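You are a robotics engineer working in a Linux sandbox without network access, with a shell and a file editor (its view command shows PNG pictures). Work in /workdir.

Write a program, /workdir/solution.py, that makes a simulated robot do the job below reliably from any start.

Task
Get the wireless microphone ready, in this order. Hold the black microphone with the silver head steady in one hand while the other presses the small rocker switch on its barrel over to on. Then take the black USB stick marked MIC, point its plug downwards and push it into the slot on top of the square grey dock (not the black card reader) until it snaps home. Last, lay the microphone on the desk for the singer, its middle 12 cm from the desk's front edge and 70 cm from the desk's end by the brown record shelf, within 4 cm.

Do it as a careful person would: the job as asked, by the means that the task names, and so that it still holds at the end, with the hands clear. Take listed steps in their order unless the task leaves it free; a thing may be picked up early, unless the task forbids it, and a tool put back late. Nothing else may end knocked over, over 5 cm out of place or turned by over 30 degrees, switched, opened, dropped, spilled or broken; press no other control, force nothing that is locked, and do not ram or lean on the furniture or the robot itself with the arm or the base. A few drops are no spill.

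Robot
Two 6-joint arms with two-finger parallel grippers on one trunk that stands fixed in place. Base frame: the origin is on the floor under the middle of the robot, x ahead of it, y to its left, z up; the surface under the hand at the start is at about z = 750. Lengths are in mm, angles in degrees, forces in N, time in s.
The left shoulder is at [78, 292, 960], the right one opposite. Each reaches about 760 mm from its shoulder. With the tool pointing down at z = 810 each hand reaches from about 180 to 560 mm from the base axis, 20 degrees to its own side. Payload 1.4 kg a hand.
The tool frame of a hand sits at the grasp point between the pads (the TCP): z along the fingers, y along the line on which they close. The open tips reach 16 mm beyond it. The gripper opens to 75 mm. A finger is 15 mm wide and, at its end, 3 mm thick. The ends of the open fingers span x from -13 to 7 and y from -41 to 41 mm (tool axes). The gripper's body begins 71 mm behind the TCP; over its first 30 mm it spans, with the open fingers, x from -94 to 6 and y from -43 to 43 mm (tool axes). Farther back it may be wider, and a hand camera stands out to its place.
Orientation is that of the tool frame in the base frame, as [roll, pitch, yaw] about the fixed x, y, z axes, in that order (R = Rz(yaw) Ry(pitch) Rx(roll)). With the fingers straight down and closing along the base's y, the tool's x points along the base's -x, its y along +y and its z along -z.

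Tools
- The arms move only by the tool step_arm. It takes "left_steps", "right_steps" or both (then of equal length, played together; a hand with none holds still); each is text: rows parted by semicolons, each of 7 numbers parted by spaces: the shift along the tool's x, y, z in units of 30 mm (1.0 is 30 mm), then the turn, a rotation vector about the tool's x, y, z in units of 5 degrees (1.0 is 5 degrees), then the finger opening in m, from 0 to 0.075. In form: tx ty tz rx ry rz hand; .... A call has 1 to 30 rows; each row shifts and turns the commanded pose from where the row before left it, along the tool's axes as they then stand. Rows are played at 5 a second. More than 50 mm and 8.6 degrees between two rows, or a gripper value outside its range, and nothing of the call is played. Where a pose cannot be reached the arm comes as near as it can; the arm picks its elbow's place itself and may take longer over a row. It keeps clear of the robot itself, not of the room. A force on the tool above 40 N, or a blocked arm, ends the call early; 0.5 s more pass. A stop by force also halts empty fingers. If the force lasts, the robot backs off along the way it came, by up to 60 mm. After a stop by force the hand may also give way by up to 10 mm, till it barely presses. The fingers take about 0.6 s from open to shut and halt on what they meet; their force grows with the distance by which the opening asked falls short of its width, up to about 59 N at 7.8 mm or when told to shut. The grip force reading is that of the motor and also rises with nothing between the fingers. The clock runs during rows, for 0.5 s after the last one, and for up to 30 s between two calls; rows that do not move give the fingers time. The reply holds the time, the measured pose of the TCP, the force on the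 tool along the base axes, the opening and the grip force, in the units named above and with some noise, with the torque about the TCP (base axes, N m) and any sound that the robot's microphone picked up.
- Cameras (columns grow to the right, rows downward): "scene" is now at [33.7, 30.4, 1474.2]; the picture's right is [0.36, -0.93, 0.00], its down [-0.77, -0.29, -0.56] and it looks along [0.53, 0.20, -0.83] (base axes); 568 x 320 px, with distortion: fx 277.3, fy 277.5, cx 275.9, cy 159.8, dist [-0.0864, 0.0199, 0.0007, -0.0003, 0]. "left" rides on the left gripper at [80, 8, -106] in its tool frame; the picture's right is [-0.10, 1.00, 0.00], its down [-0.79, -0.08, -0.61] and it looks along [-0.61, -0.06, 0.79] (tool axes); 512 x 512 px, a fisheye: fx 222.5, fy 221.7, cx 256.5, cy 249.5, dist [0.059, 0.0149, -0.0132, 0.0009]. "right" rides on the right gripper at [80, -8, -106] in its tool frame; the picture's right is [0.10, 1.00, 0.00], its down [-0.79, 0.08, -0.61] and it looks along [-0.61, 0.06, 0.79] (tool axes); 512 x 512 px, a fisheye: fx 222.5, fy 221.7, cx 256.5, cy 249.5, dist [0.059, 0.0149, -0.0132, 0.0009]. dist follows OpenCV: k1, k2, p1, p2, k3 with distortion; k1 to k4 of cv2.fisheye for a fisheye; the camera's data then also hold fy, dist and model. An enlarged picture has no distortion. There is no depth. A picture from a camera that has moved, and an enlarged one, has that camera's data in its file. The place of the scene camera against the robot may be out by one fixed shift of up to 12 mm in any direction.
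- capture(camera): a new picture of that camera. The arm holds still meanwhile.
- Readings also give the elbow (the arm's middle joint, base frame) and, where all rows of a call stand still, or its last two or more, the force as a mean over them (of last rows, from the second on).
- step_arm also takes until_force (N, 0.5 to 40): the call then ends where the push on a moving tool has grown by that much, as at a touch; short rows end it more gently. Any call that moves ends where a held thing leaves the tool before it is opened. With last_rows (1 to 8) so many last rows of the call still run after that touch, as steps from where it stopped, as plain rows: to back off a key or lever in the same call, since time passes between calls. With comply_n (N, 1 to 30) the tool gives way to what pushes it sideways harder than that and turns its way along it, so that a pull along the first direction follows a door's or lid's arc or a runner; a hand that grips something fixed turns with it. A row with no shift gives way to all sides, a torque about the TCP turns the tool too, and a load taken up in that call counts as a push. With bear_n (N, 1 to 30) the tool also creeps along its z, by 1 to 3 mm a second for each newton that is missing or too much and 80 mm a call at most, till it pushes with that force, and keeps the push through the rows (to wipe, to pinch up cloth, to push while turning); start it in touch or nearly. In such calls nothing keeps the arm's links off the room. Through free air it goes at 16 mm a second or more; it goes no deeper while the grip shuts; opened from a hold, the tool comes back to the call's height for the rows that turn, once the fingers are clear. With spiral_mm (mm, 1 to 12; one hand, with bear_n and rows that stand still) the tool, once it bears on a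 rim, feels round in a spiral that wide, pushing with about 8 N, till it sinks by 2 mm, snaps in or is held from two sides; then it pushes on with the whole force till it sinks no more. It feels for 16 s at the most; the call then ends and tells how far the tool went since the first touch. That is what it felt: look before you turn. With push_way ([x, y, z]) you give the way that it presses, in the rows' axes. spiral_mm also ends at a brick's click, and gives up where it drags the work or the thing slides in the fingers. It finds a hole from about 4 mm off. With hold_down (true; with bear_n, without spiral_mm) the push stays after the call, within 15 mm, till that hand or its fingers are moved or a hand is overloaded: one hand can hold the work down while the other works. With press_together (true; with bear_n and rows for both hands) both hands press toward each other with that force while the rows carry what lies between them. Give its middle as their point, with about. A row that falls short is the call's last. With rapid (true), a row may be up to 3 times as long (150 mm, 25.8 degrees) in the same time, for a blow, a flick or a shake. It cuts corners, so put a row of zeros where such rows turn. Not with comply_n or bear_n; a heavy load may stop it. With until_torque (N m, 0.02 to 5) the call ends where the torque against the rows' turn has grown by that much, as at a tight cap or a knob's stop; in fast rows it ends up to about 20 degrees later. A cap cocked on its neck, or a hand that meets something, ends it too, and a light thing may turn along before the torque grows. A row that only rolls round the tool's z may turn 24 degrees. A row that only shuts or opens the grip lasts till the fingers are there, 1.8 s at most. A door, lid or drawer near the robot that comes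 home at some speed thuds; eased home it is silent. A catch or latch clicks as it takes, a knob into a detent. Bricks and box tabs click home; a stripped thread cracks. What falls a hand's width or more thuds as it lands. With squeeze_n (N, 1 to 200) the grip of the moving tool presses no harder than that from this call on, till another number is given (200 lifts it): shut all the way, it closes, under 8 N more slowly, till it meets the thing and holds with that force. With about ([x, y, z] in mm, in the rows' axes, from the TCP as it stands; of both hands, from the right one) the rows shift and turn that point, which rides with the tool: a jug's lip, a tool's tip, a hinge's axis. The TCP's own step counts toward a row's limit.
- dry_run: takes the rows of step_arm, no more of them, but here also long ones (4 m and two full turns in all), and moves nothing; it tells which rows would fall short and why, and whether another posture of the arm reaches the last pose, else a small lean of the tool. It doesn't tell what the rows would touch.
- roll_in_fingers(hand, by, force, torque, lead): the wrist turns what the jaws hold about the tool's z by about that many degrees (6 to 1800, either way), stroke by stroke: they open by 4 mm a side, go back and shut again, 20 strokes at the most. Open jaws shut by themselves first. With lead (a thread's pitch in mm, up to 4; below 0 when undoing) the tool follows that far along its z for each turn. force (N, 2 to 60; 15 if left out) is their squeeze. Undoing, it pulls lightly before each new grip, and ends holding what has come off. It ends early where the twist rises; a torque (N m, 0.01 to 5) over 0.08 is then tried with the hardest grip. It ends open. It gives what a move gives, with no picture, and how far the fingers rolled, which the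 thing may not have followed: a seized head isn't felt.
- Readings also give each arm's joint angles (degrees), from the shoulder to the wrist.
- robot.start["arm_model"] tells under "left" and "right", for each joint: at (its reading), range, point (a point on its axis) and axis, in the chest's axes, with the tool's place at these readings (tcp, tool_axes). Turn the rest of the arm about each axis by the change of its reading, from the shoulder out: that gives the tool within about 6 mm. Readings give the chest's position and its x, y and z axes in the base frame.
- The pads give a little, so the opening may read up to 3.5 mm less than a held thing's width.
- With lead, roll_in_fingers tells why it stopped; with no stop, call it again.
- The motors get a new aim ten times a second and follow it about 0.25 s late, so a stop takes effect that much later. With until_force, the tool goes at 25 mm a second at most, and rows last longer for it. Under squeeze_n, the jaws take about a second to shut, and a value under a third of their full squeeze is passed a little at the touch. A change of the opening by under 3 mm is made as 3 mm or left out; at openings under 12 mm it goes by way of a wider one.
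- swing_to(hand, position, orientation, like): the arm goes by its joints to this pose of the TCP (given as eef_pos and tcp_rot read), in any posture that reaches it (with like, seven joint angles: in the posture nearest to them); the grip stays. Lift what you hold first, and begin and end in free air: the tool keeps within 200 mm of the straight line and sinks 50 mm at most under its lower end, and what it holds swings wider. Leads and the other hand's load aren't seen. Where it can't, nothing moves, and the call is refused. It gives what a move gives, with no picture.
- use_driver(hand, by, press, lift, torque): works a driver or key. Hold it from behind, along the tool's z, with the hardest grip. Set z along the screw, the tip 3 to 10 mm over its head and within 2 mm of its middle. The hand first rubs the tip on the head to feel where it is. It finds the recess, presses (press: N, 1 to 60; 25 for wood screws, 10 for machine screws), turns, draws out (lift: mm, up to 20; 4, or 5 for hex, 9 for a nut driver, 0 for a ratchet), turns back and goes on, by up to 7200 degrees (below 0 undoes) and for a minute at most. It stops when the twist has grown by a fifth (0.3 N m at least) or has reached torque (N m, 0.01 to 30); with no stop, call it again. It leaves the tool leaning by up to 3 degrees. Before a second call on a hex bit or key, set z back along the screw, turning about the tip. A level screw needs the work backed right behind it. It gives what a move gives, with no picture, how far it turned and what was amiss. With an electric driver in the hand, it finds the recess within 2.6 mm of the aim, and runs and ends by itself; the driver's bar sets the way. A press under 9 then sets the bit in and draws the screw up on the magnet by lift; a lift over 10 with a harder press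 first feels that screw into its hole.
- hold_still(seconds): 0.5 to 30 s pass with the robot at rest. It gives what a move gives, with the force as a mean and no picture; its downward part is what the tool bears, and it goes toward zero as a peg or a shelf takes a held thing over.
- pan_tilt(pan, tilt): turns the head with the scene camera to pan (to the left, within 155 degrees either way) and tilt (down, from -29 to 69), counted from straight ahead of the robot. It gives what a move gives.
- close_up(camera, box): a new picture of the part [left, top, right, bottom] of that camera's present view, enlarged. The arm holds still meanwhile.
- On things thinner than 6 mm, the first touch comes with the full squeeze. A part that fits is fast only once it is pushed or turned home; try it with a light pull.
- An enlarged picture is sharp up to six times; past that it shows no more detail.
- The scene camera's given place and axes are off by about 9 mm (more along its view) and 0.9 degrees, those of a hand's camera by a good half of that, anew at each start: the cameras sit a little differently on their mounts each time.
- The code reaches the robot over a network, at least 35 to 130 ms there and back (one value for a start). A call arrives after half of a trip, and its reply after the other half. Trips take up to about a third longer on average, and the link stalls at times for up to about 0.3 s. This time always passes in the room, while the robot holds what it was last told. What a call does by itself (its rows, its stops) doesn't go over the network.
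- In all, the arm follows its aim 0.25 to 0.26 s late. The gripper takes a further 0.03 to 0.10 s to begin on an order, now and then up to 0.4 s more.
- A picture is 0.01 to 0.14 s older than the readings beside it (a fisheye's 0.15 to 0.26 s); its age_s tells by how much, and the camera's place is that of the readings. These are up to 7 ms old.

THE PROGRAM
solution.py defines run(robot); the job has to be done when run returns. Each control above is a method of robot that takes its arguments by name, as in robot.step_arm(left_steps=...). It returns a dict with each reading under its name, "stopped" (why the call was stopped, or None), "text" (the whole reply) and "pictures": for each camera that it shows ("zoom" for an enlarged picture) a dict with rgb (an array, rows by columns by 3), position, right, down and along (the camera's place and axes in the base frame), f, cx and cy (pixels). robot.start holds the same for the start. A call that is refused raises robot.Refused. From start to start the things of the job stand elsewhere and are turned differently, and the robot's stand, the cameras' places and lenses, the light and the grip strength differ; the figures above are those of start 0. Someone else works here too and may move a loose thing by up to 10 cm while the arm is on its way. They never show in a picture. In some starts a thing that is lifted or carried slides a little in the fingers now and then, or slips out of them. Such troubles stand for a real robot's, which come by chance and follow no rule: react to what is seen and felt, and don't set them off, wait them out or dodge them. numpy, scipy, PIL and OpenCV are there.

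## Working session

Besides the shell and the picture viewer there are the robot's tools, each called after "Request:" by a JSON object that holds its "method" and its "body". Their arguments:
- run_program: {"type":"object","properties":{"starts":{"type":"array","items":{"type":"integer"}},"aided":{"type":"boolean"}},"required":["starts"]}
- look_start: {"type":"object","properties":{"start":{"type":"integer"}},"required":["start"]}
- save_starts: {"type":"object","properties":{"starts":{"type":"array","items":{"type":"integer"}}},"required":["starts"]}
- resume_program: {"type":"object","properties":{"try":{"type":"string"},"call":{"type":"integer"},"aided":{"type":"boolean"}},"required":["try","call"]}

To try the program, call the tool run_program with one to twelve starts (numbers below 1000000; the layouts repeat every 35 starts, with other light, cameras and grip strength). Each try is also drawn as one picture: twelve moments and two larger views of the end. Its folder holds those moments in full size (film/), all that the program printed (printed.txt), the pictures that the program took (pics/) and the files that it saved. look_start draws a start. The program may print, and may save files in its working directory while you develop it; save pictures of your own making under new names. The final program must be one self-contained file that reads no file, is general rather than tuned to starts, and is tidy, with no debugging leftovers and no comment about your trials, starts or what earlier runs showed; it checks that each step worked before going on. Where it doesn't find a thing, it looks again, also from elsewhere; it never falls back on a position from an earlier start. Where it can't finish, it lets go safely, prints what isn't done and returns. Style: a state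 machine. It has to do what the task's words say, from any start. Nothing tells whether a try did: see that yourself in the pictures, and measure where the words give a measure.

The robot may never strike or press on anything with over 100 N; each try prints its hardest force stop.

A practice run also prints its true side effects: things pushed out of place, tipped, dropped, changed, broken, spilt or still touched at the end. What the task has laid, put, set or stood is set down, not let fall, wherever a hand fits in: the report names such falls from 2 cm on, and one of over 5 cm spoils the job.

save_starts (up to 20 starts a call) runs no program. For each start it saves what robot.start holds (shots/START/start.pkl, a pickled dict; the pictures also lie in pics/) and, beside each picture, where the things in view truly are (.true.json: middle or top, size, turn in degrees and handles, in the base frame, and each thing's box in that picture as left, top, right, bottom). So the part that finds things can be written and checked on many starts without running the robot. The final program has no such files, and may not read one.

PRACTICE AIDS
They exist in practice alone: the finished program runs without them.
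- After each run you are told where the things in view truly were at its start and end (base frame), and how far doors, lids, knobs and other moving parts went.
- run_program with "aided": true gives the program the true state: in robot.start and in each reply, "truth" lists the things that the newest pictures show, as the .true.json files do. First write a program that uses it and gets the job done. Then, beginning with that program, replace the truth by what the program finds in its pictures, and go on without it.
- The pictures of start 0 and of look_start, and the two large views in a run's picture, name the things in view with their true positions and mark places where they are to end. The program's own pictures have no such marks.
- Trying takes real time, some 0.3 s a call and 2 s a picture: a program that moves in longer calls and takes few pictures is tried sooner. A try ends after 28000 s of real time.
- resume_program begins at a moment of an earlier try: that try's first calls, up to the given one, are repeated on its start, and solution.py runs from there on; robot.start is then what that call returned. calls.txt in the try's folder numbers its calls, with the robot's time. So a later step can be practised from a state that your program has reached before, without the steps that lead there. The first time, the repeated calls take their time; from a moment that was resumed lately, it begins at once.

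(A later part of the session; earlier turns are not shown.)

Request:
{"method": "run_program", "body": {"starts": [0], "aided": true}}

```text
start 0: the program ran to its end; ended at 8 s after 13 calls; force stops 0; side effects: none; picture: runs/004_start0/film.png
truly, at the start (base frame, mm): wireless microphone middle [557.0, 137.0, 772.0], turned -135.0 degrees; microphone switch middle [552.0, 159.0, 787.0], turned to -10.0 degrees (shut -10.0, open 10.0); usb dock middle [638.0, -63.0, 766.0], turned 92.0 degrees; desk front top [173.0, -315.0, 750.0], turned -135.0 degrees; pitch wheel middle [417.0, -368.0, 790.0], turned to -0.0 degrees (shut -40.0, open 40.0); modulation wheel middle [396.0, -389.0, 790.0], turned to -0.0 degrees (shut 0.0, open 80.0); volume slider middle [374.0, -412.0, 813.0], slid to 22.0 (shut 0.0, open 44.0); octave down button middle [461.0, -409.0, 807.0], slid to -0.0 (shut 0.0, open 2.0); octave up button middle [440.0, -431.0, 807.0], slid to -0.0 (shut 0.0, open 2.0); first octave c key middle [358.0, -442.0, 799.0], turned to -0.0 degrees (shut 0.0, open 3.0); midi keyboard power switch middle [418.0, -454.0, 808.0], turned to 10.0 degrees (shut -10.0, open 10.0); first octave d key middle [341.0, -462.0, 799.0], turned to -0.0 degrees (shut 0.0, open 3.0); first octave c sharp key middle [373.0, -473.0, 804.0], turned to -0.0 degrees (shut 0.0, open 3.0); first octave e key middle [322.0, -480.0, 799.0], turned to -0.0 degrees (shut 0.0, open 3.0); first octave d sharp key middle [353.0, -494.0, 804.0], turned to -0.0 degrees (shut 0.0, open 3.0); first octave f key middle [307.0, -493.0, 799.0], turned to -0.0 degrees (shut 0.0, open 3.0)
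truly, at the end (base frame, mm): wireless microphone middle [557.0, 137.0, 772.0], turned -135.0 degrees; usb dock middle [638.0, -63.0, 766.0], turned 92.0 degrees; desk front top [173.0, -315.0, 750.0], turned -135.0 degrees; volume slider middle [374.0, -412.0, 813.0], slid to 22.0 (shut 0.0, open 44.0); first octave d key middle [341.0, -462.0, 799.0], turned to -0.0 degrees (shut 0.0, open 3.0); first octave e key middle [322.0, -480.0, 799.0], turned to -0.0 degrees (shut 0.0, open 3.0); first octave c key middle [358.0, -442.0, 799.0], turned to -0.0 degrees (shut 0.0, open 3.0); first octave f key middle [307.0, -493.0, 799.0], turned to -0.0 degrees (shut 0.0, open 3.0); first octave d sharp key middle [353.0, -494.0, 804.0], turned to -0.0 degrees (shut 0.0, open 3.0); first octave c sharp key middle [373.0, -473.0, 804.0], turned to -0.0 degrees (shut 0.0, open 3.0); first octave g key middle [291.0, -512.0, 799.0], turned to -0.0 degrees (shut 0.0, open 3.0); first octave f sharp key middle [324.0, -524.0, 804.0], turned to -0.0 degrees (shut 0.0, open 3.0); midi keyboard power switch middle [418.0, -454.0, 808.0], turned to 10.0 degrees (shut -10.0, open 10.0); first octave a key middle [273.0, -531.0, 799.0], turned to -0.0 degrees (shut 0.0, open 3.0); first octave g sharp key middle [305.0, -544.0, 804.0], turned to -0.0 degrees (shut 0.0, open 3.0); modulation wheel middle [396.0, -389.0, 790.0], turned to -0.0 degrees (shut 0.0, open 80.0)
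truly, parts that move: microphone switch turns from -10 (shut) to 10 (open) degrees: -10 at the start, -10 to -10 on the way, -10 at the end; pitch wheel turns from -40 (shut) to 40 (open) degrees: -0 at the start, -0 to -0 on the way, -0 at the end; modulation wheel turns from 0 (shut) to 80 (open) degrees: -0 at the start, -0 to -0 on the way, -0 at the end; volume slider slides from 0 (shut) to 44 (open) mm: 22 at the start, 22 to 22 on the way, 22 at the end; octave down button slides from 0 (shut) to 2 (open) mm: -0 at the start, -0 to -0 on the way, -0 at the end; octave up button slides from 0 (shut) to 2 (open) mm: -0 at the start, -0 to -0 on the way, -0 at the end; first octave c key turns from 0 (shut) to 3 (open) degrees: -0 at the start, -0 to -0 on the way, -0 at the end; midi keyboard power switch turns from -10 (shut) to 10 (open) degrees: 10 at the start, 10 to 10 on the way, 10 at the end
t 4 at its end (1 is at the shoulder); short by 21.0 mm and 0.0 degrees)
right_eef_pos: [300.0, -419.8, 1030.6]
right_tcp_rot: [-179.7, 0.4, 179.8]
right_ft_force: [-2.5, 1.1, -1.1]
right_moment: [-0.04, 0.0, -0.05]
right_opening: 75.0
right_finger_force: 0.1
right_joint angles: [-22.9, 8.5, 0.0, 83.8, 87.2, 90.1, -22.7]
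right_elbow: [115.1, -322.9, 1221.0]
left joints allow a turn about the tool's z of: [80.0, -160.0]
chest position: [-0.1, 0.2, 960.0]
chest axes: [[1.0, 0.0, 0.0], [0.0, 1.0, 0.0], [0.0, 0.0, 1.0]]
head pan, tilt: [4.9, 54.0]
keys ['stopped', 'text', 't', 'left_eef_pos', 'left_tcp_rot', 'left_ft_force', 'left_moment', 'left_opening', 'left_finger_force', 'left_joint angles', 'left_elbow', 'left hand out of reach, approached as far as the arm can', 'right_eef_pos', 'right_tcp_rot', 'right_ft_force', 'right_moment', 'right_opening', 'right_finger_force', 'right_joint angles', 'right_elbow', "left joints allow a turn about the tool's z of", 'chest position', 'chest axes', 'head pan, tilt', 'truth', 'pictures'] pics []
t: 8.2
left_eef_pos: [230.9, 470.8, 1029.0]
left_tcp_rot: [179.9, -0.3, 179.9]
left_ft_force: [4.6, 3.0, 3.0]
left_moment: [0.01, 0.1, 0.06]
left_opening: 75.0
left_finger_force: 0.0
left_joint angles: [-38.3, 1.5, 0.0, 92.0, 86.6, 90.3, -38.4]
left_elbow: [81.0, 316.9, 1224.1]
right_eef_pos: [300.1, -419.7, 1030.6]
right_tcp_rot: [-179.7, 0.4, 179.9]
right_ft_force: [-2.2, 0.2, -0.1]
right_moment: [-0.01, -0.05, -0.03]
right_opening: 75.0
right_finger_force: 0.1
right_joint angles: [-22.8, 8.5, 0.0, 83.8, 87.2, 90.1, -22.7]
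right_elbow: [115.1, -322.9, 1221.0]
left joints allow a turn about the tool's z of: [80.0, -170.0]
chest position: [-0.1, 0.2, 960.0]
chest axes: [[1.0, 0.0, 0.0], [0.0, 1.0, 0.0], [0.0, 0.0, 1.0]]
head pan, tilt: [4.9, 54.0]
keys ['stopped', 'text', 't', 'left_eef_pos', 'left_tcp_rot', 'left_ft_force', 'left_moment', 'left_opening', 'left_finger_force', 'left_joint angles', 'left_elbow', 'right_eef_pos', 'right_tcp_rot', 'right_ft_force', 'right_moment', 'right_opening', 'right_finger_force', 'right_joint angles', 'right_elbow', "left joints allow a turn about the tool's z of", 'chest position', 'chest axes', 'head pan, tilt', 'truth', 'pictures'] pics []
left hand would fall short: row 1 (row 1: joint 4 at its end (1 is at the shoulder); short by 520.0 mm and 0.0 degrees; no clear posture reaches the last pose from here)
keys ['stopped', 'text', 'left hand would fall short', 'truth', 'pictures'] pics []
```

```bash
cd /workdir/runs/004_start0; ls -R . | head -40; cat calls.txt; grep -v -E "^(keys|chest|head|right_|.*elbow|left_mom|left_fin)" printed.txt | cut -c1-400 | head -120
```

```text
.:
calls.txt
film
film.png
pics
printed.txt
solution.py

./film:
00_0s.png
01_0s.png
02_0s.png
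03_4s.png
04_4s.png
05_4s.png
06_4s.png
07_4s.png
08_4s.png
09_8s.png
10_8s.png
11_8s.png

./pics:
000_left.json
000_left.png
000_right.json
000_right.png
000_scene.json
000_scene.png
004_scene.json
004_scene.png
005_zoom.json
005_zoom.png
006_zoom.json
006_zoom.png
007_zoom.json
007_zoom.png
1 1.5 s swing_to
2 2.5 s swing_to
3 3.7 s pan_tilt
4 3.8 s capture
5 3.8 s close_up
6 3.9 s close_up
7 4.0 s close_up
8 4.7 s step_arm
9 5.5 s step_arm
10 6.3 s step_arm
11 7.2 s step_arm
12 8.2 s step_arm
13 8.2 s dry_run
['Refused', 'start']
['wireless microphone', 'microphone switch', 'usb dock', 'desk front', 'pitch wheel', 'modulation wheel', 'volume slider', 'octave down button', 'octave up button', 'first octave c key', 'midi keyboard power switch', 'first octave d key', 'first octave c sharp key', 'first octave e key', 'first octave d sharp key', 'first octave f key']
t: 1.5
left_eef_pos: [249.5, 470.7, 1029.5]
left_tcp_rot: [179.7, 0.0, 179.9]
left_ft_force: [-0.3, -2.5, -2.0]
left_opening: 75.0
left_joint angles: [-36.0, 4.5, 0.0, 88.6, 86.7, 90.2, -36.0]
t: 2.5
left_eef_pos: [249.7, 470.5, 1029.5]
left_tcp_rot: [179.7, 0.0, 179.9]
left_ft_force: [-0.2, -0.3, -1.6]
left_opening: 75.0
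left_joint angles: [-35.9, 4.5, 0.0, 88.6, 86.7, 90.2, -36.0]
t: 3.7
left_eef_pos: [249.6, 470.7, 1029.5]
left_tcp_rot: [179.7, 0.0, -180.0]
left_ft_force: [-2.2, -1.8, -2.1]
left_opening: 75.0
left_joint angles: [-36.0, 4.5, 0.0, 88.6, 86.7, 90.2, -36.0]
taken
['wireless microphone', 'microphone switch', 'usb dock', 'desk front', 'volume slider', 'first octave d key', 'first octave e key', 'first octave c key', 'first octave f key', 'first octave d sharp key', 'first octave c sharp key', 'first octave g key', 'first octave f sharp key', 'midi keyboard power switch', 'first octave a key', 'first octave g sharp key']
5.29 times; it has an f, cx and cy of its own
{'position': array([  41.3,    7.6, 1476.7]), 'right': array([ 0.086 , -0.9963,  0.    ]), 'down': array([-0.8063, -0.0696, -0.5875]), 'along': array([ 0.5853,  0.0505, -0.8093]), 'f': 1468.2, 'cx': 427.3, 'cy': 179.9, 'age_s': 0.035, 'rgb': (319, 568, 3)}
5.27 times; it has an f, cx and cy of its own
{'position': array([  41.3,    7.6, 1476.7]), 'right': array([ 0.086 , -0.9963,  0.    ]), 'down': array([-0.8063, -0.0696, -0.5875]), 'along': array([ 0.5853,  0.0505, -0.8093]), 'f': 1461.6, 'cx': 91.8, 'cy': 254.3, 'age_s': 0.029, 'rgb': (319, 568, 3)}
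5.29 times; it has an f, cx and cy of its own
{'position': array([  41.3,    7.6, 1476.7]), 'right': array([ 0.086 , -0.9963,  0.    ]), 'down': array([-0.8063, -0.0696, -0.5875]), 'along': array([ 0.5853,  0.0505, -0.8093]), 'f': 1466.0, 'cx': 245.9, 'cy': -11.7, 'age_s': 0.032, 'rgb': (319, 568, 3)}
t: 4.7
left_eef_pos: [249.6, 470.7, 1029.5]
left_tcp_rot: [179.7, 0.0, -180.0]
left_ft_force: [-2.4, -1.4, -1.6]
left_mean force: [-1.15, -1.55, -2.37]
left_opening: 75.0
left_joint angles: [-36.0, 4.5, 0.0, 88.6, 86.7, 90.2, -36.0]
left joints allow a turn about the tool's z of: [80.0, -160.0]
t: 5.5
left_eef_pos: [249.6, 470.7, 1029.6]
left_tcp_rot: [179.7, 0.0, -180.0]
left_ft_force: [-1.2, -1.1, -1.3]
left_mean force: [-1.51, -1.94, -2.13]
left_opening: 75.0
left_joint angles: [-36.0, 4.5, 0.0, 88.6, 86.7, 90.2, -36.0]
left joints allow a turn about the tool's z of: [80.0, -160.0]
t: 6.3
left_eef_pos: [249.7, 470.7, 1029.6]
left_tcp_rot: [179.7, 0.0, -180.0]
left_ft_force: [-1.1, -1.7, -2.0]
left_mean force: [-1.25, -1.59, -1.89]
left_opening: 75.0
left_joint angles: [-36.0, 4.5, 0.0, 88.6, 86.8, 90.2, -36.0]
left joints allow a turn about the tool's z of: [80.0, -160.0]
t: 7.2
left_eef_pos: [288.7, 471.6, 1029.5]
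left_tcp_rot: [179.4, 0.4, 179.8]
left_ft_force: [-3.5, -1.2, -2.9]
left_opening: 75.0
left_joint angles: [-32.0, 11.5, 0.0, 80.6, 87.3, 90.3, -32.2]
left hand out of reach, approached as far as the arm can: row 2 (row 2: joint 4 at its end (1 is at the shoulder); short by 21.0 mm and 0.0 degrees)
left joints allow a turn about the tool's z of: [80.0, -160.0]
t: 8.2
left_eef_pos: [230.9, 470.8, 1029.0]
left_tcp_rot: [179.9, -0.3, 179.9]
left_ft_force: [4.6, 3.0, 3.0]
left_opening: 75.0
left_joint angles: [-38.3, 1.5, 0.0, 92.0, 86.6, 90.3, -38.4]
left joints allow a turn about the tool's z of: [80.0, -170.0]
left hand would fall short: row 1 (row 1: joint 4 at its end (1 is at the shoulder); short by 520.0 mm and 0.0 degrees; no clear posture reaches the last pose from here)
```

```bash
cd /workdir; cat > dev/mont.py <<'E'
import sys, cv2, numpy as np
# usage: mont.py out cols scale files...
out,cols,sc=sys.argv[1],int(sys.argv[2]),float(sys.argv[3])
ims=[]
for f in sys.argv[4:]:
    im=cv2.imread(f); im=cv2.resize(im,None,fx=sc,fy=sc,interpolation=cv2.INTER_AREA if sc<1 else cv2.INTER_CUBIC)
    p=f.split('/'); lab=(p[-3].split('_')[-1]+' ' if len(p)>2 else '')+p[-1][:-4]
    cv2.putText(im,lab,(4,14),0,0.45,(0,255,255),1); ims.append(im)
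H=max(i.shape[0] for i in ims); W=max(i.shape[1] for i in ims)
ims=[cv2.copyMakeBorder(i,0,H-i.shape[0],0,W-i.shape[1],0) for i in ims]
while len(ims)%cols: ims.append(ims[0]*0)
cv2.imwrite(out,np.vstack([np.hstack(ims[i:i+cols]) for i in range(0,len(ims),cols)]))
E
python3 dev/mont.py dev/v.png 2 1.3 runs/004_start0/pics/00[4-7]*.png
```

```text
(no output)
```

View /workdir/dev/v.png

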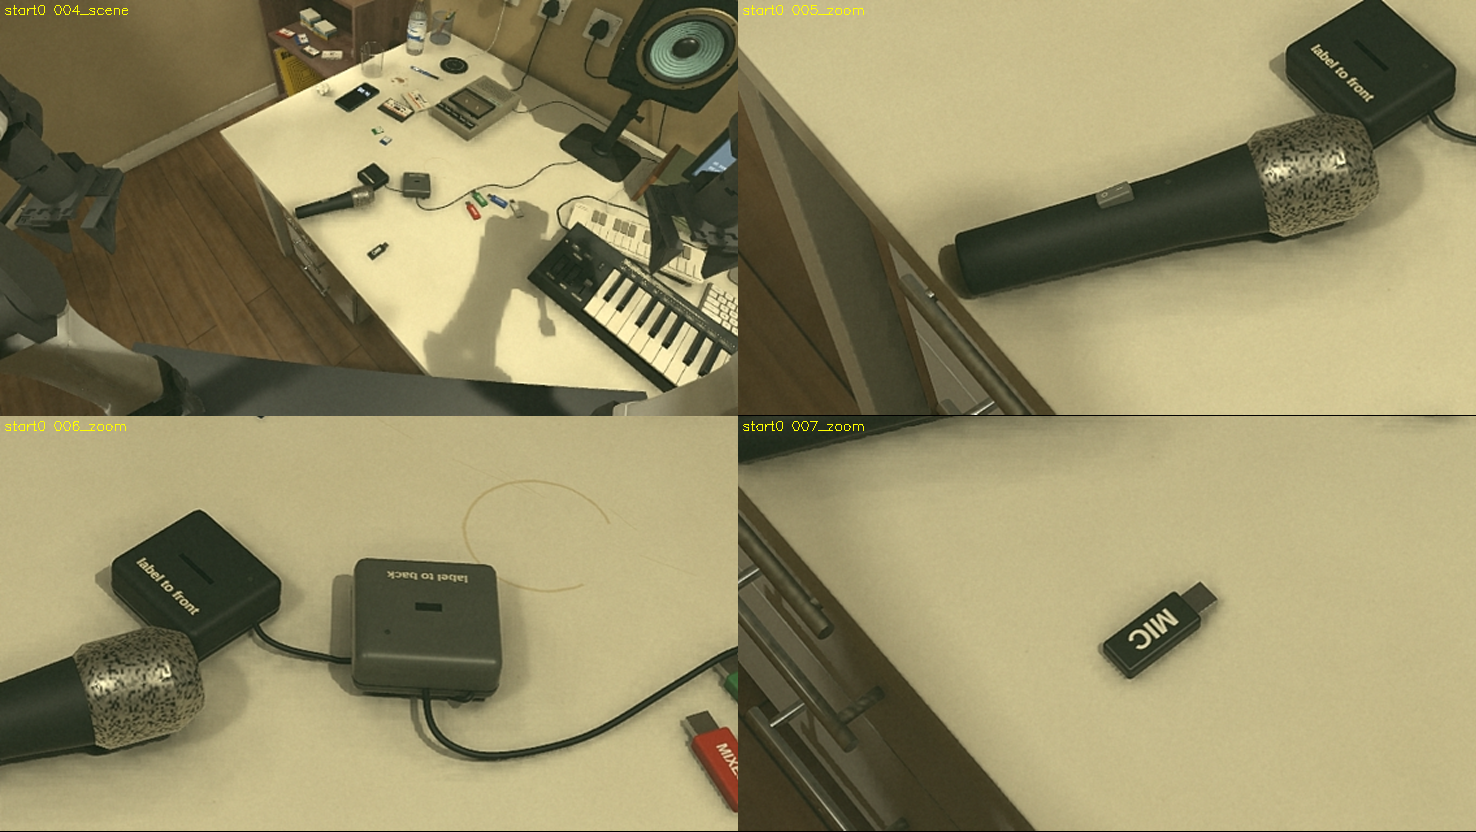

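```bash
cd /workdir; cat > solution.py <<'E'
import numpy as np, time, pickle
def run(robot):
    log=[]
    for side,s in (('left',1),('right',-1)):
        if robot.start[side+'_eef_pos'][2]<950:
            robot.step_arm(**{side+'_steps':';'.join(['0.6 0 -1 0 0 0 0.075']*4)})
    r=robot.swing_to(hand='left',position=[250,470,1030],orientation=[180,0,180])
    r=robot.swing_to(hand='right',position=[230,-500,1030],orientation=[180,0,180])
    r=robot.pan_tilt(pan=5,tilt=54)
    r=robot.capture(camera='scene'); log.append(r)
    p=r['pictures']['scene']
    T={t['name']:t for t in robot.start['truth']}
    T.update({t['name']:t for t in r['truth']})
    def px(X):
        d=np.array(X)-p['position']; z=d@p['along']
        return p['cx']+p['f']*(d@p['right'])/z, p['cy']+p['f']*(d@p['down'])/z
    m=np.array(T['wireless microphone']['centre'])
    for c in (m,T['usb dock']['centre'],m+[-112,-115,-18]):
        u,v=px(c)
        r=robot.close_up(camera='scene',box=[int(u-47),int(v-26),int(u+47),int(v+26)]); log.append(r)
    pickle.dump((T,log),open('log.pkl','wb'))
E
```

```text
(no output)
```

Request:
{"method": "run_program", "body": {"starts": [1,2,3,4,5,6,7,8,9,10,11,12], "aided": true}}

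```text
start 1: the program ran to its end; ended at 6 s after 8 calls; force stops 0; side effects: none; picture: runs/005_start1/film.png
truly, at the start (base frame, mm): wireless microphone middle [593.0, 101.0, 772.0], turned -135.0 degrees; microphone switch middle [587.0, 124.0, 787.0], turned to -10.0 degrees (shut -10.0, open 10.0); usb dock middle [623.0, -89.0, 764.0], turned 133.0 degrees; desk front top [209.0, -350.0, 750.0], turned -135.0 degrees; pitch wheel middle [453.0, -403.0, 790.0], turned to -0.0 degrees (shut -40.0, open 40.0); modulation wheel middle [432.0, -425.0, 790.0], turned to -0.0 degrees (shut 0.0, open 80.0); volume slider middle [409.0, -447.0, 813.0], slid to 22.0 (shut 0.0, open 44.0); octave down button middle [496.0, -445.0, 807.0], slid to -0.0 (shut 0.0, open 2.0); first octave c key middle [393.0, -477.0, 799.0], turned to -0.0 degrees (shut 0.0, open 3.0); octave up button middle [475.0, -466.0, 807.0], slid to -0.0 (shut 0.0, open 2.0); midi keyboard power switch middle [453.0, -489.0, 808.0], turned to 10.0 degrees (shut -10.0, open 10.0); first octave d key middle [376.0, -497.0, 799.0], turned to -0.0 degrees (shut 0.0, open 3.0); first octave c sharp key middle [408.0, -508.0, 804.0], turned to -0.0 degrees (shut 0.0, open 3.0); first octave e key middle [357.0, -515.0, 799.0], turned to -0.0 degrees (shut 0.0, open 3.0); first octave d sharp key middle [388.0, -529.0, 804.0], turned to -0.0 degrees (shut 0.0, open 3.0); first octave f key middle [342.0, -528.0, 799.0], turned to -0.0 degrees (shut 0.0, open 3.0)
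truly, at the end (base frame, mm): wireless microphone middle [593.0, 101.0, 772.0], turned -135.0 degrees; usb dock middle [623.0, -89.0, 764.0], turned 133.0 degrees; desk front top [209.0, -350.0, 750.0], turned -135.0 degrees; first octave a key middle [308.0, -566.0, 799.0], turned to -0.0 degrees (shut 0.0, open 3.0); first octave b key middle [289.0, -584.0, 799.0], turned to -0.0 degrees (shut 0.0, open 3.0); first octave g key middle [326.0, -547.0, 799.0], turned to -0.0 degrees (shut 0.0, open 3.0); second octave c key middle [277.0, -598.0, 799.0], turned to -0.0 degrees (shut 0.0, open 3.0); first octave f key middle [342.0, -528.0, 799.0], turned to -0.0 degrees (shut 0.0, open 3.0); second octave d key middle [260.0, -618.0, 799.0], turned to -0.0 degrees (shut 0.0, open 3.0); first octave a sharp key middle [321.0, -599.0, 804.0], turned to -0.0 degrees (shut 0.0, open 3.0); first octave e key middle [357.0, -515.0, 799.0], turned to -0.0 degrees (shut 0.0, open 3.0); first octave g sharp key middle [340.0, -579.0, 804.0], turned to -0.0 degrees (shut 0.0, open 3.0); first octave f sharp key middle [359.0, -559.0, 804.0], turned to -0.0 degrees (shut 0.0, open 3.0); second octave c sharp key middle [292.0, -629.0, 804.0], turned to -0.0 degrees (shut 0.0, open 3.0); second octave e key middle [241.0, -636.0, 799.0], turned to -0.0 degrees (shut 0.0, open 3.0); first octave d key middle [376.0, -497.0, 799.0], turned to -0.0 degrees (shut 0.0, open 3.0)
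truly, parts that move: microphone switch turns from -10 (shut) to 10 (open) degrees: -10 at the start, -10 to -10 on the way, -10 at the end; pitch wheel turns from -40 (shut) to 40 (open) degrees: -0 at the start, -0 to -0 on the way, -0 at the end; modulation wheel turns from 0 (shut) to 80 (open) degrees: -0 at the start, -0 to -0 on the way, -0 at the end; volume slider slides from 0 (shut) to 44 (open) mm: 22 at the start, 22 to 22 on the way, 22 at the end; octave down button slides from 0 (shut) to 2 (open) mm: -0 at the start, -0 to -0 on the way, -0 at the end; first octave c key turns from 0 (shut) to 3 (open) degrees: -0 at the start, -0 to -0 on the way, -0 at the end; octave up button slides from 0 (shut) to 2 (open) mm: -0 at the start, -0 to -0 on the way, -0 at the end; midi keyboard power switch turns from -10 (shut) to 10 (open) degrees: 10 at the start, 10 to 10 on the way, 10 at the end

start 2: the program ran to its end; ended at 4 s after 7 calls; force stops 0; side effects: none; picture: runs/005_start2/film.png
truly, at the start (base frame, mm): wireless microphone middle [522.0, 31.0, 772.0], turned -135.0 degrees; usb dock middle [673.0, -338.0, 766.0], turned 60.0 degrees; microphone receiver middle [410.0, -85.0, 754.0], turned -135.0 degrees; pitch wheel middle [382.0, -474.0, 790.0], turned to -0.0 degrees (shut -40.0, open 40.0); usb stick middle [545.0, -310.0, 754.0], turned -65.0 degrees
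truly, at the end (base frame, mm): wireless microphone middle [522.0, 31.0, 772.0], turned -135.0 degrees; usb dock middle [673.0, -338.0, 766.0], turned 60.0 degrees; desk front top [138.0, -421.0, 750.0], turned -135.0 degrees; volume slider middle [338.0, -518.0, 813.0], slid to 22.0 (shut 0.0, open 44.0); first octave d key middle [305.0, -568.0, 799.0], turned to -0.0 degrees (shut 0.0, open 3.0); first octave e key middle [286.0, -586.0, 799.0], turned to -0.0 degrees (shut 0.0, open 3.0); first octave c key middle [323.0, -548.0, 799.0], turned to -0.0 degrees (shut 0.0, open 3.0); first octave f key middle [272.0, -599.0, 799.0], turned to -0.0 degrees (shut 0.0, open 3.0); first octave g key middle [255.0, -618.0, 799.0], turned to -0.0 degrees (shut 0.0, open 3.0); first octave d sharp key middle [318.0, -600.0, 804.0], turned to -0.0 degrees (shut 0.0, open 3.0); first octave c sharp key middle [338.0, -579.0, 804.0], turned to -0.0 degrees (shut 0.0, open 3.0); first octave f sharp key middle [289.0, -630.0, 804.0], turned to -0.0 degrees (shut 0.0, open 3.0); first octave a key middle [237.0, -637.0, 799.0], turned to -0.0 degrees (shut 0.0, open 3.0); modulation wheel middle [361.0, -495.0, 790.0], turned to -0.0 degrees (shut 0.0, open 80.0); first octave g sharp key middle [270.0, -650.0, 804.0], turned to -0.0 degrees (shut 0.0, open 3.0); midi keyboard power switch middle [382.0, -560.0, 808.0], turned to 10.0 degrees (shut -10.0, open 10.0)
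truly, parts that move: pitch wheel turns from -40 (shut) to 40 (open) degrees: -0 at the start, -0 to -0 on the way, -0 at the end; volume slider slides from 0 (shut) to 44 (open) mm: 22 at the start, 22 to 22 on the way, 22 at the end; first octave d key turns from 0 (shut) to 3 (open) degrees: -0 at the start, -0 to -0 on the way, -0 at the end; first octave e key turns from 0 (shut) to 3 (open) degrees: -0 at the start, -0 to -0 on the way, -0 at the end; first octave c key turns from 0 (shut) to 3 (open) degrees: -0 at the start, -0 to -0 on the way, -0 at the end; first octave f key turns from 0 (shut) to 3 (open) degrees: -0 at the start, -0 to -0 on the way, -0 at the end; first octave g key turns from 0 (shut) to 3 (open) degrees: -0 at the start, -0 to -0 on the way, -0 at the end; first octave d sharp key turns from 0 (shut) to 3 (open) degrees: -0 at the start, -0 to -0 on the way, -0 at the end

start 3: the program ran to its end; ended at 5 s after 7 calls; force stops 0; side effects: none; picture: runs/005_start3/film.png
truly, at the start (base frame, mm): wireless microphone middle [522.0, 101.0, 772.0], turned -135.0 degrees; usb dock middle [522.0, -137.0, 764.0], turned -49.0 degrees; microphone receiver middle [410.0, -14.0, 754.0], turned -135.0 degrees; pitch wheel middle [382.0, -403.0, 790.0], turned to -0.0 degrees (shut -40.0, open 40.0); modulation wheel middle [361.0, -425.0, 790.0], turned to -0.0 degrees (shut 0.0, open 80.0); volume slider middle [338.0, -447.0, 813.0], slid to 22.0 (shut 0.0, open 44.0); reader cord middle [560.0, -50.0, 754.0]; usb stick middle [545.0, -240.0, 754.0], turned -65.0 degrees; octave down button middle [425.0, -445.0, 807.0], slid to -0.0 (shut 0.0, open 2.0); first octave c key middle [322.0, -477.0, 799.0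], turned to -0.0 degrees (shut 0.0, open 3.0)
truly, at the end (base frame, mm): wireless microphone middle [522.0, 101.0, 772.0], turned -135.0 degrees; usb dock middle [522.0, -137.0, 764.0], turned -49.0 degrees; first octave f key middle [272.0, -528.0, 799.0], turned to -0.0 degrees (shut 0.0, open 3.0); first octave g key middle [255.0, -547.0, 799.0], turned to -0.0 degrees (shut 0.0, open 3.0); first octave e key middle [286.0, -515.0, 799.0], turned to -0.0 degrees (shut 0.0, open 3.0); first octave a key middle [237.0, -566.0, 799.0], turned to -0.0 degrees (shut 0.0, open 3.0); first octave f sharp key middle [289.0, -559.0, 804.0], turned to -0.0 degrees (shut 0.0, open 3.0); first octave g sharp key middle [270.0, -579.0, 804.0], turned to -0.0 degrees (shut 0.0, open 3.0); first octave d key middle [305.0, -497.0, 799.0], turned to -0.0 degrees (shut 0.0, open 3.0); first octave d sharp key middle [318.0, -529.0, 804.0], turned to -0.0 degrees (shut 0.0, open 3.0); first octave b key middle [219.0, -584.0, 799.0], turned to -0.0 degrees (shut 0.0, open 3.0); first octave a sharp key middle [251.0, -599.0, 804.0], turned to -0.0 degrees (shut 0.0, open 3.0); volume slider middle [338.0, -447.0, 813.0], slid to 22.0 (shut 0.0, open 44.0); first octave c key middle [322.0, -477.0, 799.0], turned to -0.0 degrees (shut 0.0, open 3.0); first octave c sharp key middle [338.0, -508.0, 804.0], turned to -0.0 degrees (shut 0.0, open 3.0); second octave c key middle [206.0, -598.0, 799.0], turned to -0.0 degrees (shut 0.0, open 3.0)
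truly, parts that move: pitch wheel turns from -40 (shut) to 40 (open) degrees: -0 at the start, -0 to -0 on the way, -0 at the end; modulation wheel turns from 0 (shut) to 80 (open) degrees: -0 at the start, -0 to -0 on the way, -0 at the end; volume slider slides from 0 (shut) to 44 (open) mm: 22 at the start, 22 to 22 on the way, 22 at the end; octave down button slides from 0 (shut) to 2 (open) mm: -0 at the start, -0 to -0 on the way, -0 at the end; first octave c key turns from 0 (shut) to 3 (open) degrees: -0 at the start, -0 to -0 on the way, -0 at the end; first octave f key turns from 0 (shut) to 3 (open) degrees: -0 at the start, -0 to -0 on the way, -0 at the end; first octave g key turns from 0 (shut) to 3 (open) degrees: -0 at the start, -0 to -0 on the way, -0 at the end; first octave e key turns from 0 (shut) to 3 (open) degrees: -0 at the start, -0 to -0 on the way, -0 at the end

start 4: the program ran to its end; ended at 6 s after 8 calls; force stops 0; side effects: none; picture: runs/005_start4/film.png
truly, at the start (base frame, mm): wireless microphone middle [557.0, 137.0, 772.0], turned -135.0 degrees; microphone switch middle [552.0, 159.0, 787.0], turned to -10.0 degrees (shut -10.0, open 10.0); usb dock middle [635.0, -47.0, 767.0], turned 106.0 degrees; desk front top [173.0, -315.0, 750.0], turned -135.0 degrees; pitch wheel middle [417.0, -368.0, 790.0], turned to -0.0 degrees (shut -40.0, open 40.0); modulation wheel middle [396.0, -389.0, 790.0], turned to -0.0 degrees (shut 0.0, open 80.0); volume slider middle [374.0, -412.0, 813.0], slid to 22.0 (shut 0.0, open 44.0); octave down button middle [461.0, -409.0, 807.0], slid to -0.0 (shut 0.0, open 2.0); octave up button middle [440.0, -431.0, 807.0], slid to -0.0 (shut 0.0, open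 2.0); first octave c key middle [358.0, -442.0, 799.0], turned to -0.0 degrees (shut 0.0, open 3.0); midi keyboard power switch middle [418.0, -454.0, 808.0], turned to 10.0 degrees (shut -10.0, open 10.0); first octave d key middle [341.0, -462.0, 799.0], turned to -0.0 degrees (shut 0.0, open 3.0); first octave c sharp key middle [373.0, -473.0, 804.0], turned to -0.0 degrees (shut 0.0, open 3.0); first octave e key middle [322.0, -480.0, 799.0], turned to -0.0 degrees (shut 0.0, open 3.0); first octave d sharp key middle [353.0, -494.0, 804.0], turned to -0.0 degrees (shut 0.0, open 3.0); first octave f key middle [307.0, -493.0, 799.0], turned to -0.0 degrees (shut 0.0, open 3.0)
truly, at the end (base frame, mm): wireless microphone middle [557.0, 137.0, 772.0], turned -135.0 degrees; usb dock middle [635.0, -47.0, 767.0], turned 106.0 degrees; desk front top [173.0, -315.0, 750.0], turned -135.0 degrees; first octave b key middle [254.0, -548.0, 799.0], turned to -0.0 degrees (shut 0.0, open 3.0); first octave a key middle [273.0, -531.0, 799.0], turned to -0.0 degrees (shut 0.0, open 3.0); second octave c key middle [242.0, -563.0, 799.0], turned to -0.0 degrees (shut 0.0, open 3.0); first octave g key middle [291.0, -512.0, 799.0], turned to -0.0 degrees (shut 0.0, open 3.0); first octave a sharp key middle [286.0, -564.0, 804.0], turned to -0.0 degrees (shut 0.0, open 3.0); second octave d key middle [224.0, -583.0, 799.0], turned to -0.0 degrees (shut 0.0, open 3.0); first octave g sharp key middle [305.0, -544.0, 804.0], turned to -0.0 degrees (shut 0.0, open 3.0); second octave c sharp key middle [257.0, -594.0, 804.0], turned to -0.0 degrees (shut 0.0, open 3.0); first octave f key middle [307.0, -493.0, 799.0], turned to -0.0 degrees (shut 0.0, open 3.0);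 first octave f sharp key middle [324.0, -524.0, 804.0], turned to -0.0 degrees (shut 0.0, open 3.0); second octave e key middle [205.0, -601.0, 799.0], turned to -0.0 degrees (shut 0.0, open 3.0); second octave d sharp key middle [237.0, -615.0, 804.0], turned to -0.0 degrees (shut 0.0, open 3.0); first octave e key middle [322.0, -480.0, 799.0], turned to -0.0 degrees (shut 0.0, open 3.0)
truly, parts that move: microphone switch turns from -10 (shut) to 10 (open) degrees: -10 at the start, -10 to -10 on the way, -10 at the end; pitch wheel turns from -40 (shut) to 40 (open) degrees: -0 at the start, -0 to -0 on the way, -0 at the end; modulation wheel turns from 0 (shut) to 80 (open) degrees: -0 at the start, -0 to -0 on the way, -0 at the end; volume slider slides from 0 (shut) to 44 (open) mm: 22 at the start, 22 to 22 on the way, 22 at the end; octave down button slides from 0 (shut) to 2 (open) mm: -0 at the start, -0 to -0 on the way, -0 at the end; octave up button slides from 0 (shut) to 2 (open) mm: -0 at the start, -0 to -0 on the way, -0 at the end; first octave c key turns from 0 (shut) to 3 (open) degrees: -0 at the start, -0 to -0 on the way, -0 at the end; midi keyboard power switch turns from -10 (shut) to 10 (open) degrees: 10 at the start, 10 to 10 on the way, 10 at the end

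start 5: the program ran to its end; ended at 5 s after 8 calls; force stops 0; side effects: none; picture: runs/005_start5/film.png
truly, at the start (base frame, mm): wireless microphone middle [522.0, 101.0, 772.0], turned -135.0 degrees; microphone switch middle [516.0, 124.0, 787.0], turned to -10.0 degrees (shut -10.0, open 10.0); usb dock middle [586.0, -74.0, 766.0], turned 178.0 degrees; pitch wheel middle [382.0, -403.0, 790.0], turned to -0.0 degrees (shut -40.0, open 40.0); modulation wheel middle [361.0, -425.0, 790.0], turned to -0.0 degrees (shut 0.0, open 80.0); octave down button middle [425.0, -445.0, 807.0], slid to -0.0 (shut 0.0, open 2.0); volume slider middle [338.0, -447.0, 813.0], slid to 22.0 (shut 0.0, open 44.0); octave up button middle [405.0, -466.0, 807.0], slid to -0.0 (shut 0.0, open 2.0); usb stick middle [545.0, -240.0, 754.0], turned -65.0 degrees; midi keyboard power switch middle [382.0, -489.0, 808.0], turned to 10.0 degrees (shut -10.0, open 10.0); first octave c key middle [322.0, -477.0, 799.0], turned to -0.0 degrees (shut 0.0, open 3.0); usb stick middle [561.0, -351.0, 754.0], turned -73.0 degrees; usb stick middle [582.0, -306.0, 754.0], turned -35.0 degrees; usb stick middle [585.0, -259.0, 754.0], turned -56.0 degrees; first octave c sharp key middle [338.0, -508.0, 804.0], turned to -0.0 degrees (shut 0.0, open 3.0); first octave d key middle [305.0, -497.0, 799.0], turned to -0.0 degrees (shut 0.0, open 3.0)
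truly, at the end (base frame, mm): wireless microphone middle [522.0, 101.0, 772.0], turned -135.0 degrees; usb dock middle [586.0, -74.0, 766.0], turned 178.0 degrees; first octave f key middle [272.0, -528.0, 799.0], turned to -0.0 degrees (shut 0.0, open 3.0); first octave g key middle [255.0, -547.0, 799.0], turned to -0.0 degrees (shut 0.0, open 3.0); first octave e key middle [286.0, -515.0, 799.0], turned to -0.0 degrees (shut 0.0, open 3.0); first octave a key middle [237.0, -566.0, 799.0], turned to -0.0 degrees (shut 0.0, open 3.0); first octave f sharp key middle [289.0, -559.0, 804.0], turned to -0.0 degrees (shut 0.0, open 3.0); first octave g sharp key middle [270.0, -579.0, 804.0], turned to -0.0 degrees (shut 0.0, open 3.0); first octave d key middle [305.0, -497.0, 799.0], turned to -0.0 degrees (shut 0.0, open 3.0); first octave d sharp key middle [318.0, -529.0, 804.0], turned to -0.0 degrees (shut 0.0, open 3.0); first octave b key middle [219.0, -584.0, 799.0], turned to -0.0 degrees (shut 0.0, open 3.0); first octave a sharp key middle [251.0, -599.0, 804.0], turned to -0.0 degrees (shut 0.0, open 3.0); volume slider middle [338.0, -447.0, 813.0], slid to 22.0 (shut 0.0, open 44.0); first octave c key middle [322.0, -477.0, 799.0], turned to -0.0 degrees (shut 0.0, open 3.0); first octave c sharp key middle [338.0, -508.0, 804.0], turned to -0.0 degrees (shut 0.0, open 3.0); second octave c key middle [206.0, -598.0, 799.0], turned to -0.0 degrees (shut 0.0, open 3.0)
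truly, parts that move: microphone switch turns from -10 (shut) to 10 (open) degrees: -10 at the start, -10 to -10 on the way, -10 at the end; pitch wheel turns from -40 (shut) to 40 (open) degrees: -0 at the start, -0 to -0 on the way, -0 at the end; modulation wheel turns from 0 (shut) to 80 (open) degrees: -0 at the start, -0 to -0 on the way, -0 at the end; octave down button slides from 0 (shut) to 2 (open) mm: -0 at the start, -0 to -0 on the way, -0 at the end; volume slider slides from 0 (shut) to 44 (open) mm: 22 at the start, 22 to 22 on the way, 22 at the end; octave up button slides from 0 (shut) to 2 (open) mm: -0 at the start, -0 to -0 on the way, -0 at the end; midi keyboard power switch turns from -10 (shut) to 10 (open) degrees: 10 at the start, 10 to 10 on the way, 10 at the end; first octave c key turns from 0 (shut) to 3 (open) degrees: -0 at the start, -0 to -0 on the way, -0 at the end

start 6: the program ran to its end; ended at 6 s after 8 calls; force stops 0; side effects: none; picture: runs/005_start6/film.png
truly, at the start (base frame, mm): wireless microphone middle [487.0, 137.0, 772.0], turned -135.0 degrees; microphone switch middle [481.0, 159.0, 787.0], turned to -10.0 degrees (shut -10.0, open 10.0); usb dock middle [523.0, -62.0, 764.0], turned -132.0 degrees; pitch wheel middle [347.0, -368.0, 790.0], turned to -0.0 degrees (shut -40.0, open 40.0); octave down button middle [390.0, -409.0, 807.0], slid to -0.0 (shut 0.0, open 2.0); modulation wheel middle [326.0, -389.0, 790.0], turned to -0.0 degrees (shut 0.0, open 80.0); octave up button middle [369.0, -431.0, 807.0], slid to -0.0 (shut 0.0, open 2.0); volume slider middle [303.0, -412.0, 813.0], slid to 22.0 (shut 0.0, open 44.0); midi keyboard power switch middle [347.0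, -454.0, 808.0], turned to 10.0 degrees (shut -10.0, open 10.0); usb stick middle [526.0, -316.0, 754.0], turned -73.0 degrees; usb stick middle [510.0, -204.0, 754.0], turned -65.0 degrees; first octave c key middle [287.0, -442.0, 799.0], turned to -0.0 degrees (shut 0.0, open 3.0); usb stick middle [546.0, -270.0, 754.0], turned -35.0 degrees; usb stick middle [550.0, -224.0, 754.0], turned -57.0 degrees; first octave c sharp key middle [302.0, -473.0, 804.0], turned to -0.0 degrees (shut 0.0, open 3.0); first octave d key middle [270.0, -462.0, 799.0], turned to -0.0 degrees (shut 0.0, open 3.0)
truly, at the end (base frame, mm): wireless microphone middle [487.0, 137.0, 772.0], turned -135.0 degrees; usb dock middle [523.0, -62.0, 764.0], turned -132.0 degrees; first octave f sharp key middle [253.0, -524.0, 804.0], turned to -0.0 degrees (shut 0.0, open 3.0); first octave g sharp key middle [234.0, -544.0, 804.0], turned to -0.0 degrees (shut 0.0, open 3.0); first octave g key middle [220.0, -512.0, 799.0], turned to -0.0 degrees (shut 0.0, open 3.0); first octave f key middle [236.0, -493.0, 799.0], turned to -0.0 degrees (shut 0.0, open 3.0); first octave a sharp key middle [215.0, -564.0, 804.0], turned to -0.0 degrees (shut 0.0, open 3.0); first octave a key middle [202.0, -531.0, 799.0], turned to -0.0 degrees (shut 0.0, open 3.0); first octave e key middle [251.0, -480.0, 799.0], turned to -0.0 degrees (shut 0.0, open 3.0); first octave d sharp key middle [282.0, -494.0, 804.0], turned to -0.0 degrees (shut 0.0, open 3.0); first octave b key middle [183.0, -548.0, 799.0], turned to -0.0 degrees (shut 0.0, open 3.0); first octave d key middle [270.0, -462.0, 799.0], turned to -0.0 degrees (shut 0.0, open 3.0); second octave c key middle [171.0, -563.0, 799.0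], turned to -0.0 degrees (shut 0.0, open 3.0); first octave c sharp key middle [302.0, -473.0, 804.0], turned to -0.0 degrees (shut 0.0, open 3.0); second octave c sharp key middle [186.0, -594.0, 804.0], turned to -0.0 degrees (shut 0.0, open 3.0); first octave c key middle [287.0, -442.0, 799.0], turned to -0.0 degrees (shut 0.0, open 3.0)
truly, parts that move: microphone switch turns from -10 (shut) to 10 (open) degrees: -10 at the start, -10 to -10 on the way, -10 at the end; pitch wheel turns from -40 (shut) to 40 (open) degrees: -0 at the start, -0 to -0 on the way, -0 at the end; octave down button slides from 0 (shut) to 2 (open) mm: -0 at the start, -0 to -0 on the way, -0 at the end; modulation wheel turns from 0 (shut) to 80 (open) degrees: -0 at the start, -0 to -0 on the way, -0 at the end; octave up button slides from 0 (shut) to 2 (open) mm: -0 at the start, -0 to -0 on the way, -0 at the end; volume slider slides from 0 (shut) to 44 (open) mm: 22 at the start, 22 to 22 on the way, 22 at the end; midi keyboard power switch turns from -10 (shut) to 10 (open) degrees: 10 at the start, 10 to 10 on the way, 10 at the end; first octave c key turns from 0 (shut) to 3 (open) degrees: -0 at the start, -0 to -0 on the way, -0 at the end

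start 7: the program ran to its end; ended at 5 s after 7 calls; force stops 0; side effects: none; picture: runs/005_start7/film.png
truly, at the start (base frame, mm): wireless microphone middle [487.0, 66.0, 772.0], turned -135.0 degrees; usb dock middle [545.0, -115.0, 764.0], turned -157.0 degrees; microphone receiver middle [375.0, -49.0, 754.0], turned -135.0 degrees; usb stick middle [510.0, -275.0, 754.0], turned -65.0 degrees; pitch wheel middle [347.0, -438.0, 790.0], turned to -0.0 degrees (shut -40.0, open 40.0); card reader middle [587.0, -21.0, 763.0], turned -135.0 degrees; modulation wheel middle [326.0, -460.0, 790.0], turned to -0.0 degrees (shut 0.0, open 80.0); volume slider middle [303.0, -482.0, 813.0], slid to 22.0 (shut 0.0, open 44.0)
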